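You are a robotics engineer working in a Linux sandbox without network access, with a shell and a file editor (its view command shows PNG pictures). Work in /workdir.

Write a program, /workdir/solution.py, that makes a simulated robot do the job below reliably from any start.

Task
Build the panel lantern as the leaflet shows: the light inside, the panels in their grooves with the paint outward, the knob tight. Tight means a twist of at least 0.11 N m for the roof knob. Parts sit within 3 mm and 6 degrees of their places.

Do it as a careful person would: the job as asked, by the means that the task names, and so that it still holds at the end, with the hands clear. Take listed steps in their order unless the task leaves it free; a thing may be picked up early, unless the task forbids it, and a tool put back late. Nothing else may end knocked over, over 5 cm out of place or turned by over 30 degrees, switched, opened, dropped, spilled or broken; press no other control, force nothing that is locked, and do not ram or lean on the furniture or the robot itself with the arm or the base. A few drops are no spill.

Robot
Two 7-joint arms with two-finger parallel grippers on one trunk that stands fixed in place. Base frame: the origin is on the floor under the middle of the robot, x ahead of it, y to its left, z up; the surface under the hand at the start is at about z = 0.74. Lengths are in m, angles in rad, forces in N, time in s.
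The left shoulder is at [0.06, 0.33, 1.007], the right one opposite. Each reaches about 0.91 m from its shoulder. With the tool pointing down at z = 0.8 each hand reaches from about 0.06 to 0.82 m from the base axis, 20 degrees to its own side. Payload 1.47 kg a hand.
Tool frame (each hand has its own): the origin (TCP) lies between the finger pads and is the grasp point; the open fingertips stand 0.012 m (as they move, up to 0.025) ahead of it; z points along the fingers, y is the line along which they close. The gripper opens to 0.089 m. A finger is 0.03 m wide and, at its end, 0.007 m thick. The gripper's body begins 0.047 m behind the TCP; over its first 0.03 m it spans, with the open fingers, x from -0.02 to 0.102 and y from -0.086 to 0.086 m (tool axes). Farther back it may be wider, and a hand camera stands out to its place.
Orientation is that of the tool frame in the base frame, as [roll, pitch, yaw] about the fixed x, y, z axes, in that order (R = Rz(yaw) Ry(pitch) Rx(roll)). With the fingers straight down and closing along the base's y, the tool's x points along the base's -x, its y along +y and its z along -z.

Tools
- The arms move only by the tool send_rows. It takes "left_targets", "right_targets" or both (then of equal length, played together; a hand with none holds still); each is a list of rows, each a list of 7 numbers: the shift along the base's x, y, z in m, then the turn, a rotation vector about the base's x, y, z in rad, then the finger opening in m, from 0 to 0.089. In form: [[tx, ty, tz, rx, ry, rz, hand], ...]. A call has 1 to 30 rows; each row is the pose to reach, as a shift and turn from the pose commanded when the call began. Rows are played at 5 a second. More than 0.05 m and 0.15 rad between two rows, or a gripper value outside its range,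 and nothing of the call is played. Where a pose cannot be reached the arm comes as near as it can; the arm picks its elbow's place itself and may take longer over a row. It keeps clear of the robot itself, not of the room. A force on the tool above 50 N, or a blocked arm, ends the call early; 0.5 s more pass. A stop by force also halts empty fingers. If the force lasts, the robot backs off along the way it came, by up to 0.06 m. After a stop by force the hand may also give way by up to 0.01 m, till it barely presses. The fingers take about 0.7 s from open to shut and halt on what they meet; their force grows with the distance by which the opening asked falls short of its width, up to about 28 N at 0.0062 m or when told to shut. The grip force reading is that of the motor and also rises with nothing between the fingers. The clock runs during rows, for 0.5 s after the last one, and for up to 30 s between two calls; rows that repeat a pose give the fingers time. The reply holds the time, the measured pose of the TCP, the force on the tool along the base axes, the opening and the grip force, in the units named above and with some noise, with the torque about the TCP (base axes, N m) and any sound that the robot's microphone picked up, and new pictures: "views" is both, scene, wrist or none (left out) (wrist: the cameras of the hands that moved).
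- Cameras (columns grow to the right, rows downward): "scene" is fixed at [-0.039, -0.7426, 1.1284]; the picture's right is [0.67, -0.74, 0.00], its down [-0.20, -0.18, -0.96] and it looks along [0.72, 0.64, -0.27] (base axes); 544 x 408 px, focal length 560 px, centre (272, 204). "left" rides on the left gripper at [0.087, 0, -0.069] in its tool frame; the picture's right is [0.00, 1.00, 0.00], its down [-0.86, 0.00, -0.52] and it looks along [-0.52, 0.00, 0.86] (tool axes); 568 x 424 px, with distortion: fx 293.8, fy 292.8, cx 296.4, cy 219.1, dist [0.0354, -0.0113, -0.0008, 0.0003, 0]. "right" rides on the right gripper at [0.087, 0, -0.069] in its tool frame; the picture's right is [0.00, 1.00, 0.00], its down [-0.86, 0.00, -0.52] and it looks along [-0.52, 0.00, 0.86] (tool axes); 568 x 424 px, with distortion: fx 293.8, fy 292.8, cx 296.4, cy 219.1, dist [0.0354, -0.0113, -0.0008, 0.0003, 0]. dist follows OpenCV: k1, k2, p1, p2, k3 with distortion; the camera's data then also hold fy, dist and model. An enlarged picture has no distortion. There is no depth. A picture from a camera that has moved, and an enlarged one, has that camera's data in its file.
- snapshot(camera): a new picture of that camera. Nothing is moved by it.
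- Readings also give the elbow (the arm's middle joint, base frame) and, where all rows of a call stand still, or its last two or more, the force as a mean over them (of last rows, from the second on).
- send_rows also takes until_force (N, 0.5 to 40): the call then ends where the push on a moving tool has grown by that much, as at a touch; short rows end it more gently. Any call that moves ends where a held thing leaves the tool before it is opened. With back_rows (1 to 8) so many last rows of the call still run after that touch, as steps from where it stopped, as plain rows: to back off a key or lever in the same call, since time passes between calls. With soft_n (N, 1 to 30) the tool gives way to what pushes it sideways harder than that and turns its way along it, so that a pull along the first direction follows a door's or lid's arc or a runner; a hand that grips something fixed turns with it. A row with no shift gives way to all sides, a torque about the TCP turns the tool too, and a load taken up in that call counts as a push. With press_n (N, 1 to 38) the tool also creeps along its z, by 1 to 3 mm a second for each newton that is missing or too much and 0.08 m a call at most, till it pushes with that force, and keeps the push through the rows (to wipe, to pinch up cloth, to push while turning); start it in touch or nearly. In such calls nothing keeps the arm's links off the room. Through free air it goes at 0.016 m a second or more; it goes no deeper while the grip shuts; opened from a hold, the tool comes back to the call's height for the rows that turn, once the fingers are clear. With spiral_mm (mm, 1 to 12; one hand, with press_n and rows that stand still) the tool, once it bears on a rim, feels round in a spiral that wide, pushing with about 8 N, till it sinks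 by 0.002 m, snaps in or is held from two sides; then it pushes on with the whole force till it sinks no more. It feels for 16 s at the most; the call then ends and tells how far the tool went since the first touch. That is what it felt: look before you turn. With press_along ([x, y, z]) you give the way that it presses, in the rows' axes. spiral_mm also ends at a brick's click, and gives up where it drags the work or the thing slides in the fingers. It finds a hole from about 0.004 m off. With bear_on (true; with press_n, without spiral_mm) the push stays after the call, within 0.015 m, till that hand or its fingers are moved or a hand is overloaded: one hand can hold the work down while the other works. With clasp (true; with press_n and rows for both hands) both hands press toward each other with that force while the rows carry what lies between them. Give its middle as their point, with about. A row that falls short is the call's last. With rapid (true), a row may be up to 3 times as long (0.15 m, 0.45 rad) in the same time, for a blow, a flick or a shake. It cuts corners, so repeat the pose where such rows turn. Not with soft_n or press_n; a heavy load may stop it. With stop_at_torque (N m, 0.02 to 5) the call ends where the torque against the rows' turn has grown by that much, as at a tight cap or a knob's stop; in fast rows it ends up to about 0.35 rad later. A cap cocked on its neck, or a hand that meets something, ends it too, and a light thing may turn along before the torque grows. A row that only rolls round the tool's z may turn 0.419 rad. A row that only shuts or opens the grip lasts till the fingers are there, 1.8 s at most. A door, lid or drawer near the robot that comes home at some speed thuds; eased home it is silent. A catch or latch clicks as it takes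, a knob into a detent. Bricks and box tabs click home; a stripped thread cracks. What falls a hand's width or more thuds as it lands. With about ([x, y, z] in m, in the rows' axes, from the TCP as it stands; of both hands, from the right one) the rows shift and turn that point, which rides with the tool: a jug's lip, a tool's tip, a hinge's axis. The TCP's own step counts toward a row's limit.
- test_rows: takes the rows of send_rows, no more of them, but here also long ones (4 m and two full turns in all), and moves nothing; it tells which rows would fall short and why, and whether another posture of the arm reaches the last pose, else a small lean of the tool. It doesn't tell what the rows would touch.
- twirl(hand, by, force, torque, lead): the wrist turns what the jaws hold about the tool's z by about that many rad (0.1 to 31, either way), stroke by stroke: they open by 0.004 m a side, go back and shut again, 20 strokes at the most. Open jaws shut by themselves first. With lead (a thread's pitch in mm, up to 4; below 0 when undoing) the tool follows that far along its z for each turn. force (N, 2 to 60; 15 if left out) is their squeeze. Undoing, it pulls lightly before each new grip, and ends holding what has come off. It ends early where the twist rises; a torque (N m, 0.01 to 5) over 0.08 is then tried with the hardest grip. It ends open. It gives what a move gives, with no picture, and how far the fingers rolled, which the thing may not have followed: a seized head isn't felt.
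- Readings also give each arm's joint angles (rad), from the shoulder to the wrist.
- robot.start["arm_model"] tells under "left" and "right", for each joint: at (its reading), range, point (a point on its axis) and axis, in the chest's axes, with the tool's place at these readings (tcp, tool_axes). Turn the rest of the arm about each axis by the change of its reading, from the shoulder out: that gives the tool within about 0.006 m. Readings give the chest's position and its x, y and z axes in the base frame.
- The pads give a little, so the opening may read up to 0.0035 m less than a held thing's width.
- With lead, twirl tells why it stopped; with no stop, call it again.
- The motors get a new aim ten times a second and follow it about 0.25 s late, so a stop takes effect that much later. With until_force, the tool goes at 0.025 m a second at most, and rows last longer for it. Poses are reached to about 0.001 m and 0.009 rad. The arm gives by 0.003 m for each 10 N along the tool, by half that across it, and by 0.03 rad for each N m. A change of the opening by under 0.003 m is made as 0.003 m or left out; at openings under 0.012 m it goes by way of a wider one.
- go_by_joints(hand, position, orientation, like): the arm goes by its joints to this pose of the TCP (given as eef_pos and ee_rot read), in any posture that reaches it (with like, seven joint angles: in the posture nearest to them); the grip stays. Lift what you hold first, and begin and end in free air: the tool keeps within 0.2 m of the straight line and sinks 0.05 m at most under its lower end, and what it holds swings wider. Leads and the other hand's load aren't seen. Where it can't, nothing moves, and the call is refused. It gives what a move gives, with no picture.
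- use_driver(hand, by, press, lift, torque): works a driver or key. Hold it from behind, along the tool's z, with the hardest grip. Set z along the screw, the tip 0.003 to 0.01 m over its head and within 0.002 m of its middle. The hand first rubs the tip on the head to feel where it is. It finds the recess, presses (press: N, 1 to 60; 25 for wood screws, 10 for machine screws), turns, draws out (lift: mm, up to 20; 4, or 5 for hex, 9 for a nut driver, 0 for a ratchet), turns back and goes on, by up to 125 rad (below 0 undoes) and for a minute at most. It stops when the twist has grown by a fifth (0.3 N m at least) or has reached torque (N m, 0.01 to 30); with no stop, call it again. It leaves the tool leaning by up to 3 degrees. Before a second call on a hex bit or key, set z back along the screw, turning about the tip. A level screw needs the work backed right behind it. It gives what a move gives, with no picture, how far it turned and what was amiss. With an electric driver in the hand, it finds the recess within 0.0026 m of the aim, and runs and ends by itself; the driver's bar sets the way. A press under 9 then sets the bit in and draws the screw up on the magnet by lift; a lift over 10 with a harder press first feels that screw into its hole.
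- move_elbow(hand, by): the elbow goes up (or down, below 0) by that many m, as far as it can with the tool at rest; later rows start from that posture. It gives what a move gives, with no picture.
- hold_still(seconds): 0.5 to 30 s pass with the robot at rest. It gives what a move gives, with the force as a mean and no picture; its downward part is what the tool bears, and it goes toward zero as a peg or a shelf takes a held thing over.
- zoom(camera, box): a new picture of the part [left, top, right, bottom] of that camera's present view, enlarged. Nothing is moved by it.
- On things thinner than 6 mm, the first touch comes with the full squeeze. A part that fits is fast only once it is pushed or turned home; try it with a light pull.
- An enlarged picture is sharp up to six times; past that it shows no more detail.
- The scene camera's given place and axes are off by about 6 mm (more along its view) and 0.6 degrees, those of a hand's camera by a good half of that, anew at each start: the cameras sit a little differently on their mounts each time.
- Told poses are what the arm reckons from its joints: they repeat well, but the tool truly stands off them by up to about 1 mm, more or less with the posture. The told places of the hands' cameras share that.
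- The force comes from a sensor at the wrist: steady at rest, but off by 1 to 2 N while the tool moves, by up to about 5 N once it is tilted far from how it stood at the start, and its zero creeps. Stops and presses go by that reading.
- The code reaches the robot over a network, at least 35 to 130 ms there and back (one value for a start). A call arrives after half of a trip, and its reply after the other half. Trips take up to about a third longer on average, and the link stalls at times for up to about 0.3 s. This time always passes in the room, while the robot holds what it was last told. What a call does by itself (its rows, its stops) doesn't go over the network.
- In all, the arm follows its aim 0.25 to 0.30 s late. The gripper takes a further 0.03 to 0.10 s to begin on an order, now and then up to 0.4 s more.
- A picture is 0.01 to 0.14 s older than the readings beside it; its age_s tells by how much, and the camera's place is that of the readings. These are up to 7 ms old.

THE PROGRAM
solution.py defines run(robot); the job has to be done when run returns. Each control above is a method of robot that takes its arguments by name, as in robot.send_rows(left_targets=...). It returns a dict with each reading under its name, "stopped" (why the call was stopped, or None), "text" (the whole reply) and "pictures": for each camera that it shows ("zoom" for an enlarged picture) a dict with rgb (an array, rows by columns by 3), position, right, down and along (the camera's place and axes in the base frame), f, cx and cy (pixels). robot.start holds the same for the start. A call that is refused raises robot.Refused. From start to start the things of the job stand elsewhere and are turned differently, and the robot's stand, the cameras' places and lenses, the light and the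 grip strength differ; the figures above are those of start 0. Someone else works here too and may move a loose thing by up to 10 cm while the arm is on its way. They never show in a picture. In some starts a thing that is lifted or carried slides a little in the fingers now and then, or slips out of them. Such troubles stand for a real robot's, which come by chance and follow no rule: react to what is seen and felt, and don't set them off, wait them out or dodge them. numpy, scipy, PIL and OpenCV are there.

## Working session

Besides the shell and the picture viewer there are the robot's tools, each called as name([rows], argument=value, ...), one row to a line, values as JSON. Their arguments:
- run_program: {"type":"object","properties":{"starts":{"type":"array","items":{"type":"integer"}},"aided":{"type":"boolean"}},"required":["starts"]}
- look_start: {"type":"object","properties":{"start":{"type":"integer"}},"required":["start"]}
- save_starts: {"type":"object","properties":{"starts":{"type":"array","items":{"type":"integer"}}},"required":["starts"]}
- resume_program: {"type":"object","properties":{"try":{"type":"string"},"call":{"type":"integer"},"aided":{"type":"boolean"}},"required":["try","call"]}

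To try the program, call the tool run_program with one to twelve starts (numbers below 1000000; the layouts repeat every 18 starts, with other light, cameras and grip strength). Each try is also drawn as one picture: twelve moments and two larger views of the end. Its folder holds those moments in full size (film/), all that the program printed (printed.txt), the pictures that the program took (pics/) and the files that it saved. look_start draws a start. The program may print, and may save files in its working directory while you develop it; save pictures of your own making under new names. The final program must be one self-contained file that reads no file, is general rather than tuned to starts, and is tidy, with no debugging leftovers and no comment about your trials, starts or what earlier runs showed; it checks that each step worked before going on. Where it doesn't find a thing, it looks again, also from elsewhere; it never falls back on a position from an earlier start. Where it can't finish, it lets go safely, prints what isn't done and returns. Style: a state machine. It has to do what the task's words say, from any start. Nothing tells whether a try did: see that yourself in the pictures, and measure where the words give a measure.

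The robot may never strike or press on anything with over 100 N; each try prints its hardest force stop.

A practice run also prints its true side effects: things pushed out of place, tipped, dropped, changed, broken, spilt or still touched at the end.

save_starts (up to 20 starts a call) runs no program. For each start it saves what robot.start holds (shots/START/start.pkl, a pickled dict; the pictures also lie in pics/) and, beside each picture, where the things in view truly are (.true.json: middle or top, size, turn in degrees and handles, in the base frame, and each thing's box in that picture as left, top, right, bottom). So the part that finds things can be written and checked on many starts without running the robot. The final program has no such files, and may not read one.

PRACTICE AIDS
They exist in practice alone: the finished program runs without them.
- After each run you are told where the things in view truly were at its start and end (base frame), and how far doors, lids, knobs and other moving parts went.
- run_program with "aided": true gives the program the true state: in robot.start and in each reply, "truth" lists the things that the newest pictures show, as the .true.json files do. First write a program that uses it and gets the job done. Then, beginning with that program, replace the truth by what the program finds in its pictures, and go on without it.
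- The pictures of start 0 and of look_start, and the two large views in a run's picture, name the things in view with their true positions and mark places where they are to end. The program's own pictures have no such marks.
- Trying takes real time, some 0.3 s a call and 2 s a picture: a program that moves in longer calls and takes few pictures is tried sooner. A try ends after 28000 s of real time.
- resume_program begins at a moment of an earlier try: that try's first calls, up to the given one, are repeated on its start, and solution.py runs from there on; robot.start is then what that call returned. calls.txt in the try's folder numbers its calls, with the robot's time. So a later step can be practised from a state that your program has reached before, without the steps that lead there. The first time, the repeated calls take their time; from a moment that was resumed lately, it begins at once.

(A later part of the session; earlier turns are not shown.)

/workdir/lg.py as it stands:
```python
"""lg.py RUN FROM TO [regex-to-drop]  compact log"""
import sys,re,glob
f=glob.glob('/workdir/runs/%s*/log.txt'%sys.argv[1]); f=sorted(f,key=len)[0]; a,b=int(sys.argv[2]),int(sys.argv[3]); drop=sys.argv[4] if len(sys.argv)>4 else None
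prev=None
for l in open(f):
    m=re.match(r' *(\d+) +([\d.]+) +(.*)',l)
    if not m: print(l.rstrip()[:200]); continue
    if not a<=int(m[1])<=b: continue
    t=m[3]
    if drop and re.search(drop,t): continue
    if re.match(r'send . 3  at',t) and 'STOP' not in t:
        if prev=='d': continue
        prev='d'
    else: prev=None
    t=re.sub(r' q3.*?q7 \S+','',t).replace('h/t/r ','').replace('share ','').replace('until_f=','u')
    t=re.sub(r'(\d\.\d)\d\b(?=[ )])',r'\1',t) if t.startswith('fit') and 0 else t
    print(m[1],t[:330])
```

```bash
cd /workdir && python3 lg.py 036_start114 467 493 'zoom|fit |PAINT' | cut -c1-150 | grep -v "gap 59\|gap 60"; sed -i "s/'\(u%d\)'/'\1'/" dev/debug.py
```

```text
467 EXP base True [587.4 -22.  740.2] along
470 send l 1  at 586.4 -22.1 887.1 80.2 -0.1 0.0 F [-0.2  0.1 -0.1] Tz 0.01 gap 35.7 
471 send l 14 u20 at 563.9 -22.0 888.6 80.3 -0.1 -0.8 F [ 3.7 -0.2  1.9] Tz 0.01 gap 35.7 
475 EXP base True [572.6 -21.6 740.1] along up
478 send l 1  at 571.8 -21.8 886.7 80.6 -0.0 -0.2 F [-0.1 -0.3 -0.1] Tz 0.0 gap 35.7 
479 send l 14 u20 at 548.3 -21.9 890.0 80.6 -0.1 -0.6 F [ 2.5 -0.4  0.6] Tz 0.01 gap 35.7 
483 EXP base True [558.3 -21.6 739.9] along rock
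486 send l 1  at 557.4 -22.2 886.5 80.7 -0.2 -0.1 F [ 0.5 -0.3  0. ] Tz 0.0 gap 35.7 
487 send l 15 u20 at 534.8 -20.7 891.3 81.0 0.5 -5.4 F [5.3 0.6 4.8] Tz 0.05 gap 35.7 
493 EXP base False [558.3 -21.6 739.9] along rock+
```

```bash
cd /workdir; ls; wc -l src/*.py; cat src/60_plan.py
```

```text
build.py
dev
ev.py
lg.py
mont.py
pics
rs.py
runs
shots
solution.py
src
start0
tr.py
   187 src/10_geometry.py
   248 src/20_shapes.py
   274 src/30_vision.py
    96 src/35_stereo.py
   216 src/40_arm.py
   138 src/50_bench.py
   330 src/60_plan.py
   646 src/70_job.py
  2135 total

# ---------------------------------------------------------------- planning

MEETING_PLACE = (0.45, 0, 1.03)
BASE_OUTLINE = skin(boxes((-64, 64, -64, 64, 10, 10)), 10 * MM)
BASE_CORNERS = np.array([(*corner, 0) for corner in rectangle(64, 64)]) * MM
Slide = collections.namedtuple('Slide', 'part arm start way is_hooked')
Pull = collections.namedtuple('Pull', 'part arm start way opening')


def level_shifts(*lengths):
    return [(far * np.array([np.cos(angle), np.sin(angle), 0]), far) for angle in np.arange(16) * 22.5 * DEG for far in lengths]


class Move:
    """A part on its way to a seat: a pose in the frame of `host`, or in the base frame if that is None."""

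    def __init__(self, part, arm, grasp, host, seat, entry, then=None):
        self.part, self.arm, self.grasp, self.host, self.seat, self.entry = part, arm, grasp, host, seat, entry
        self.then = then                    # the move of the other hand, if that takes the part over at the seat
        self.tries = 0                      # at the seat
        self.is_first = True                # no trouble has come up yet
        self.gauged = False                 # whether a touch has told how far the part hangs down
        self.goal = None                    # the tool's pose once the part is seated

    @property
    def is_empty(self):
        return self.arm.gap < self.grasp.width - 3.6 * MM

    @property
    def target(self):
        return self.host.pose @ self.seat if self.host else self.seat

    def take_hold(self):
        """Notes where the part is in the hand: the pads have centred it, but not drawn it along."""
        off = carry(inverse(self.arm.pose) @ self.part.pose, self.grasp.tool[:3, 3])
        self.part.carrier, self.part.local = self.arm, pose(off * (1, 0, 1)) @ inverse(self.grasp.tool)


class Planner:
    def __init__(self, bench, arms):
        self.bench, self.arms = bench, arms

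    def roomy(self, arm, m, body):
        """The pose, drawn toward the shoulder until it is in reach and the body is clear of the leaflet."""
        m, leaflet = arm.drawn_in(m), self.bench.leaflet
        while leaflet not in self.bench.lost and distance_to(
                carry(m, body[::3]), leaflet.pose, leaflet.shape.solids).min() < 0.012:
            m = shifted(m, 0.006 * arm.inward(m))
        return m

    def way_up(self, arm, m, body):
        """Poses that lead from m up until the body (points in the tool frame) is above all things."""
        rise = self.bench.free_height() - carry(m, body)[:, 2].min()
        if rise <= 0:
            return []
        return [arm.drawn_in(shifted(m, UP * h), 0.003) for h in np.linspace(0, rise, int(rise / 0.03) + 2)[1:]]

    def route(self, arm, goal, body):
        """Two lists of poses from where the hand is to the goal: up and across above all things, then down."""
        up, down = self.way_up(arm, arm.aim, body), self.way_up(arm, goal, body)[::-1] + [goal]
        across = arm.line(([arm.aim] + up)[-1], down[0], 0.035)
        return up + [self.roomy(arm, m, body) for m in across[:-1]] + down[:1], down[1:]

    def vantage(self, arm, point, turn=0.0, tilt=30 * DEG, distance=0.22):
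        """A pose above all things from which the camera sees the point."""
        m, body = arm.looking_at(point, arm.bearing(point) + turn, tilt, distance), hand_skin(arm.opening)
        return self.roomy(arm, shifted(m, UP * max(0, self.bench.free_height() - carry(m, body)[:, 2].min())), body)

    @staticmethod
    def strain(arm, m, rise):
        """How awkward it is for the arm to work between a pose and `rise` above it."""
        low, high = arm.posture(m), arm.posture(shifted(m, UP * rise))
        spare = min(low.spare, high.spare)
        if spare < 0.004 or abs(low.twist) > arm.MOST_TWIST or low.bend < 0.05 or m[2, 2] > -0.45:
            return np.inf
        failures = sum(length((m - other)[:2, 3]) < 0.04 and length(turn_between(m, other)) < 0.3 for other in arm.shortfalls)
        return 0.06 * low.twist ** 2 + 15 * max(0, 0.03 - spare) + 3 * max(0, 0.3 - low.bend) + 3 * failures

    def is_clear(self, arm, part, grasp, m, entry, margin):
        """Whether there is room at a tool pose and up from it: for the hand, and beyond `entry` for the part."""
        hand = np.concatenate([hand_skin(grasp.opening), skin(finger_boxes(grasp.width))])
        load = carry(inverse(grasp.tool), part.shape.skin)
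        near = [shifted(m, step * way_back(m)) for step in (0, 0.015, 0.03)]
        return all(self.bench.is_free(carry(tool, hand), part).all()
                   and (tool[2, 3] - m[2, 3] < entry + 0.014 or self.bench.room(carry(tool, load), [part]) > margin)
                   for tool in near + self.way_up(arm, near[-1], np.concatenate([hand, load])))

    def can_pick(self, arm, part, grasp):
        """Whether there is room to take the part and to lift it, out of a slot or groove too."""
        margin = min(-1.8 * MM, self.bench.room(part.points[part.points[:, 2] > TABLE_Z + 0.035], [part]) - MM)
        return self.is_clear(arm, part, grasp, part.pose @ grasp.tool, 0.016, margin)

    def best_move(self, part, choices, host, seats, entry, holder=None):
        """The easiest way to take the part to a seat, or None; seats(arm, grasp) lists costs and seats."""
        options = []
        for arm, (index, grasp) in itertools.product([holder] if holder else self.arms, enumerate(choices)):
            pick = 0 if holder else self.strain(arm, part.pose @ grasp.tool, 0.025) + grasp.cost
            for cost, seat in seats(arm, grasp) if pick < np.inf else ():
                move = Move(part, arm, grasp, host, seat, entry)
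                cost += pick + self.strain(arm, move.target @ grasp.tool, entry + 0.012)
                if cost < np.inf:
                    options.append((cost, index, move))
        can_pick = functools.cache(lambda arm, k: holder or self.can_pick(arm, part, choices[k]))
        fits_in = (move for _, index, move in sorted(options, key=lambda option: option[0]) if can_pick(move.arm, index))
        return next((move for move in itertools.islice(fits_in, 300) if self.is_clear(
            move.arm, part, move.grasp, move.target @ move.grasp.tool, entry, 2 * MM)), None)

    def move_in(self, part, host, seat, choices=None, holder=None):
        """A move that builds the part in."""
        turns = np.arange(0, 2 * np.pi - 0.01, part.shape.period or 30 * DEG)
        seats = [(0, seat @ upright(0, 0, 0, turn)) for turn in turns]
        return self.best_move(part, choices or FOR_BUILDING[part.shape], host, lambda *_: seats, ENTRY[part.shape], holder)

    def move_to_slot(self, part, choices, holder=None):
        """A move that stands a panel, held by its faces, in its block."""
        def slots(arm, grasp):
            places = [(self.bench.panel_block.pose @ m)[:3, 3] for m in PANEL_SLOTS if grasp.width < 0.01]
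            return [(4 * length(place - arm.shoulder), m @ upright(0, 0, 0, turn))
                    for m, place in zip(PANEL_SLOTS, places) for turn in (0, np.pi) if length(place - part.place) > 0.02]

        return self.best_move(part, choices, self.bench.panel_block, slots, 14 * MM, holder)

    def meeting(self, giver, grasp, then):
        """The cost and the move that bring a part to where in the air it passes most easily from hand to hand."""
        leans, options = np.arange(-45, 46, 15) * DEG, []
        for heading, tilt, roll in itertools.product(np.arange(24) * 15 * DEG, leans, leans):
            taking = tool_pose(MEETING_PLACE, heading, tilt, roll)
            giving = taking @ inverse(then.grasp.tool) @ grasp.tool
            apart = giver.sign * (taking - giving)[1, 2]        # each hand comes from its own side
            if apart > 0.8:
                cost = self.strain(giver, giving, 0) + self.strain(then.arm, taking, 0) + max(giving[2, 2], taking[2, 2])
                options.append((3 * cost - apart, giving @ inverse(grasp.tool)))
        cost, m = min(options, key=lambda option: option[0], default=(np.inf, None))
        return cost, Move(then.part, giver, grasp, None, m, 0, then)

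    def move_by_both(self, part, host, seat):
        """A move in which one hand takes a panel as it lies, and the other takes it over as building needs."""
        options, choices = [], self.grasps_anyhow(part)
        for (giver, taker), hold in itertools.product(itertools.permutations(self.arms), FOR_BUILDING[PANEL]):
            then = self.move_in(part, host, seat, [hold], taker) or self.move_to_slot(part, [hold], taker)
            for grasp in choices if then else ():
                room = distance_to(carry(hold.tool, hand_skin(hold.opening)), grasp.tool, hand_boxes(grasp.opening)).min()
                cost = self.strain(giver, part.pose @ grasp.tool, 0.025) + grasp.cost + 0.5 * (then.host is not host)
                if room > 8 * MM and cost < np.inf:
                    options.append((cost + 4 * abs(grasp.pads[2, 3] - PANEL.middle[2]), giver, grasp, then))
        best, least = None, np.inf
        fits = (option for option in sorted(options, key=lambda option: option[0]) if self.can_pick(option[1], part, option[2]))
        for cost, giver, grasp, then in itertools.islice(fits, 16):
            more, move = self.meeting(giver, grasp, then)
            if cost + more < least:
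                best, least = move, cost + more
        return best

    def grasps_anyhow(self, part):
        """Ways to take a part as it lies, each with as much of it between the pads as there is room for."""
        m, shape, out = part.pose, part.shape, []
        level = upright(0, 0, 0, 0 if shape.period else np.arctan2(m[2, 1], m[2, 0]))
        shifts = np.array([(aside, 0, depth) for depth in range(-12, 15) for aside in (0, 5, -5, 10, -10)]) * MM
        for family, (places, *sizes) in enumerate(FOR_MOVING[shape]):
            width, opening, half = np.array(sizes) * MM
            tips = np.array([(x * MM, side * (gap / 2 + out), tip_ahead(gap)) for out in (7 * MM, 0)
                             for gap in (width, opening) for x in (-15, 0, 15) for side in (1, -1)]) + shifts[:, None]
            for pads, tilt in itertools.product(level @ places, np.arange(-180, 180, 10) * DEG):
                tool = tool_at(pads, width, tilt, 0)
                if (m @ tool)[2, 2] > -0.55:
                    continue
                free = self.bench.is_free(carry(m @ tool, tips.reshape(-1, 3)), part).reshape(len(shifts), -1).all(1)
                free &= distance_to(tips[:, :12].reshape(-1, 3), inverse(tool), shape.solids).reshape(-1, 12).min(1) > MM
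                axis = carry(inverse(tool) @ pads, np.linspace(-half, half, 25)[:, None] * UP) - shifts[:, None]
                behind_tips = tip_ahead(width) - axis[..., 2]
                held = ((np.abs(axis[..., 0]) < 14 * MM) & (behind_tips > 0) & (behind_tips < 0.03)).mean(1)
                merit = free * held * (1 + 30 * np.minimum(shifts[:, 2], half / 2) - 10 * np.abs(shifts[:, 0]))
                best = merit.argmax()
                tool = tool @ pose(shifts[best])
                if merit[best] > 0.15 and distance_to(shape.skin, tool, hand_boxes(opening)).min() > 0.5 * MM:
                    cost = 0.2 * family + 2 * (1 + (m @ tool)[2, 2]) + (m @ tool)[2, 1] ** 2 + 1.2 * (1.3 - merit[best])
                    out.append(Grasp(tool, pads, width, opening, 2 * half * held[best], freedom(2, 1.5, 2, 1, 3, 1), cost))
        return out

    def free_spots(self, part, arm, keep_off):
        """Costs and places of a few spots on the table, near the part and with room round them."""
        bench, radius = self.bench, max(part.shape.radius, part.shape.height / 2)
        places = grid(np.arange(0.42, 0.72, 0.02), np.arange(-0.56, 0.34, 0.02), TABLE_Z).reshape(-1, 3)
        rooms = np.minimum(bench.gaps(places + 0.01 * UP, [part], 0.2),
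                           np.linalg.norm((places[:, None] - keep_off)[..., :2], axis=2).min(1, initial=1)) - radius
        spots = []
        for place, room in zip(places, rooms):
            edge = bench.inside_table(place[None]) - radius
            if room + radius - part.shape.radius > 0.01 and edge > 0.005 and length((place - arm.shoulder)[:2]) < 0.63:
                cramped = max(0, 0.06 - room) + max(0, 0.04 - edge)
                if part.shape is PANEL:     # either hand may have to take it from there
                    cramped += max(0, max(length((place - other.shoulder)[:2]) for other in self.arms) - 0.63)
                spots.append((2 * length((place - part.middle)[:2]) + 10 * cramped, place))
        chosen = []
        for cost, place in sorted(spots, key=lambda spot: spot[0]):
            if len(chosen) < 3 and all(length(place - other) > 0.05 for _, other in chosen):
                chosen.append((cost, place))
        return chosen

    def move_aside(self, part, grasp=None, keep_off=np.zeros((0, 3)), slots=True):
        """A move that leaves the part upright where it is easy to take, or else lying so that it can be stood up."""
        shape, choices = part.shape, [grasp] if grasp else self.grasps_anyhow(part)
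        holder = part.carrier if grasp else None
        spots = {arm: self.free_spots(part, arm, keep_off) for arm in self.arms}

        def standing(arm, _):
            return [(cost, upright(*place, yaw)) for cost, place in spots[arm] for yaw in np.arange(12) * 30 * DEG]

        def leaning(arm, grasp):
            rolls = (35, -35) if grasp.width < 0.01 else [0]
            for tilt, roll in itertools.product((0, 25, -25, 55, -55), rolls):
                m = tool_pose((0, 0, 0), 0, tilt * DEG, roll * DEG) @ inverse(grasp.tool)
                lowest = min(carry(m, shape.skin)[:, 2].min(),
                             carry(m @ grasp.tool, hand_skin(grasp.width))[:, 2].min() - 0.5 * MM)
                m = shifted(m, carry(m, shape.middle) * (-1, -1, 0) - lowest * UP)
                for (cost, place), turn in itertools.product(spots[arm], np.arange(-120, 121, 40) * DEG):
                    if lean_of(m) < RIGHTS_ITSELF[shape]:
                        cost += 2 * lean_of(m)
                    else:
                        across = abs(wrap(np.arctan2(m[1, 2], m[0, 2]) + turn))
                        cost += 4 + 3 * abs(lean_of(m) - QUARTER) + abs(across - 100 * DEG * (shape is not PANEL))
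                    yield cost, upright(*place, arm.bearing(place) + turn) @ m

        if shape is PANEL:
            move = slots and self.move_to_slot(part, choices, holder)
        else:
            move = self.best_move(part, choices, None, standing, 4 * MM, holder)
        return move or self.best_move(part, choices, None, leaning, 4 * MM, holder)

    def ways_out(self, part):
        """Level shifts that would bring a part into the open, the best first."""
        bench, points, options = self.bench, part.points[::2] + 3 * MM * UP, []
        before, low = np.minimum(bench.gaps(points, [part]), 2 * MM), part.points[:, 2].min()
        for way, far in level_shifts(0.03, 0.06, 0.09, 0.13):
            spot = (part.middle + way) * (1, 1, 0)
            floor = low if bench.room([spot + (low - 6 * MM) * UP], [part]) < -3 * MM else TABLE_Z
            outline = (points + way) * (1, 1, 0) + (floor + 0.02) * UP
            rub = max((before - bench.gaps(points + share * way, [part])).max() for share in np.arange(0.01, far + MM, 0.01) / far)
            if bench.inside_table(outline[::5]) > 0.005 and rub < 4 * MM:
                room = 8 * bench.room(outline, [part], 0.02) + 5 * bench.room([spot + (floor + 0.09) * UP], [part], 0.1)
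                remote = max(0, min(length((spot - arm.shoulder)[:2]) for arm in self.arms) - 0.62)
                options.append((far - room + 50 * rub + 3 * remote, way))
        return [way for _, way in sorted(options, key=lambda option: option[0])]

    def hooks(self, part, heading):
        """Poses of the shut fingers with one corner in a panel's heart, leaning so as to draw it toward the heading."""
        heart = carry(part.pose, (0, 0, 47 * MM))
        floor = TABLE_Z + 22 * MM * (self.bench.room([heart - 8 * MM * UP], [part]) < -2 * MM)
        normal = part.pose[:3, 1] * np.sign(part.pose[2, 1])
        for turn, lean, side in itertools.product((0, 40, -40, 80, -80), (25, 40, 10), (-1, 1)):
            m = tool_pose((0, 0, 0), heading + (turn + 90 * (side + 1)) * DEG, side * lean * DEG)
            corner = carry(m, (-15 * MM * side, 0, tip_ahead(0))) + 5 * MM * m[:3, 2] * (1, 1, 0)
            if part.shape is PANEL and normal[2] > 0.7 and side * normal @ m[:3, 0] > 0.3:
                yield shifted(m, (*heart[:2], max(floor + MM, heart[2] - 0.01)) - corner)

    def pushes(self, part, heading):
        """Poses of the shut fingers just behind a part that is to go toward the heading."""
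        ahead, fingers = np.array([np.cos(heading), np.sin(heading), 0]), finger_boxes(0.0)
        leans = ((0, 0), (25, 0), (-25, 0), (0, 20), (0, -20))
        for floor, (tilt, roll), turn in itertools.product(TABLE_Z + np.array([1, 9, 23, 25]) * MM, leans, range(4)):
            m = tool_pose((0, 0, 0), heading + turn * QUARTER, tilt * DEG, roll * DEG)
            m = shifted(m, (part.middle - tip_ahead(0) * m[:3, 2]) * (1, 1, 0) + (floor - carry(m, hand_skin(0.0))[:, 2].min()) * UP)
            if distance_to(part.points, m, fingers).min() < 4 * MM:
                while min(distance_to(part.points, shifted(m, up * UP), fingers).min() for up in (0, 0.02, 0.05, 0.08)) < 4 * MM:
                    m = shifted(m, -2 * MM * ahead)
                for aside in (0, 0.012, -0.012)[:1 + turn % 2 * 2]:
                    if distance_to(part.points, shifted(m, 0.012 * ahead + aside * np.cross(UP, ahead)), fingers).min() < -2 * MM:
                        yield shifted(m, aside * np.cross(UP, ahead))

    def slide(self, part):
        """A way to slide a part into the open with the shut fingers, or None."""
        hand, arms = hand_skin(0.0), sorted(self.arms, key=lambda arm: length(part.middle - arm.shoulder))
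        for way in self.ways_out(part)[:24]:
            heading, way = np.arctan2(way[1], way[0]), way * (1 + 6 * MM / length(way))
            for m, arm, is_hooked in ((m, arm, poses == self.hooks) for poses in (self.hooks, self.pushes)
                                      for m in poses(part, heading) for arm in arms):
                tools = [shifted(m, share * way) for share in np.linspace(0, 1, 8)]
                if (all(self.strain(arm, tool, 0.02) < np.inf for tool in tools[::7])
                        and all(self.bench.is_free(carry(tool, hand), part).all() for tool in tools + self.way_up(arm, m, hand))):
                    return Slide(part, arm, m, way, is_hooked)
        return None

    def pull(self, part):
        """A way to draw the lantern away from a part beside it, by something that is built in; or None."""
        bench, base, ways = self.bench, self.bench.base, []
        built = [t for t in bench.parts[::-1] if t.seat is not None]
        away = (base.place - part.middle) * (1, 1, 0)
        for way, far in level_shifts(0.03, 0.05, 0.07) if 0.06 < length(away) < 0.16 else ():
            gain, stops = length(away + way) - length(away), [shifted(base.pose, share * way) for share in np.linspace(0.3, 1, 6)]
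            if (gain > 0.02 and self.base_spare(stops[-1]) > -0.004 and bench.inside_table(carry(stops[-1], BASE_CORNERS)) > 0.003
                    and all(bench.room(carry(m, BASE_OUTLINE), built + [base]) > 2 * MM for m in stops)):
                ways.append((0.5 * far - gain, way))
        for _, way in sorted(ways, key=lambda option: option[0])[:1]:
            holds = [(sum(self.strain(arm, shifted(t.pose @ grasp.tool, by), 0.03) for by in (0 * way, way)) + grasp.cost, t, arm, grasp)
                     for t in built if t.shape is not PANEL for arm in self.arms for grasp in FOR_BUILDING[t.shape]]
            for cost, handle, arm, grasp in sorted(holds, key=lambda hold: hold[0]):
                if cost < np.inf and self.can_pick(arm, handle, grasp):
                    return Pull(part, arm, handle.pose @ grasp.tool, way, grasp.opening)
        return None

    def base_spare(self, m):
        """The reach left over for building on a base at this pose."""
        panel_arm = min(self.arms, key=lambda arm: length(self.bench.panel_block.place - arm.shoulder))
        top = m[2, 3] + 0.215
        spares = [arm.posture(tool_pose((*m[:2, 3], top - 0.02), 0)).spare for arm in self.arms]
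        return min(spares + [panel_arm.posture(tool_pose((*(m @ seat)[:2, 3], top), 0)).spare for seat in PANEL_SEATS])

    def base_path(self):
        """The shortest way to slide the base to where both arms can build on it, as places 1 cm apart."""
        bench, step = self.bench, 0.005
        base, small = bench.base, [bench.light, bench.knob]
        movable = [t for t in bench.all if t is base or t.carrier is base or t in small]
        outline, corners = carry(base.pose, BASE_OUTLINE), carry(base.pose, BASE_CORNERS)
        queue, done = [(0.0, [(0, 0)])], set()
        while queue:
            cost, path = heapq.heappop(queue)
            if path[-1] in done or cost > 0.4:
                continue
            done.add(path[-1])
            by = np.array([*path[-1], 0]) * step
            room = bench.room(outline + by, movable)
            if len(path) > 1 and (room < 0.002 or bench.inside_table(corners + by) < 0.003):
                continue
            if room > 0.012 and self.base_spare(shifted(base.pose, by)) > 0.016:
                return [base.place + np.array([*cell, 0]) * step for cell in path]
            for i, j in itertools.product((-1, 0, 1), repeat=2):
                further = step * np.hypot(i, j) * (1 + 150 * max(0, 0.014 - room))
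                heapq.heappush(queue, (cost + further, path + [(path[-1][0] + i, path[-1][1] + j)]))
        raise Trouble('there is no room to bring the base within reach')
```

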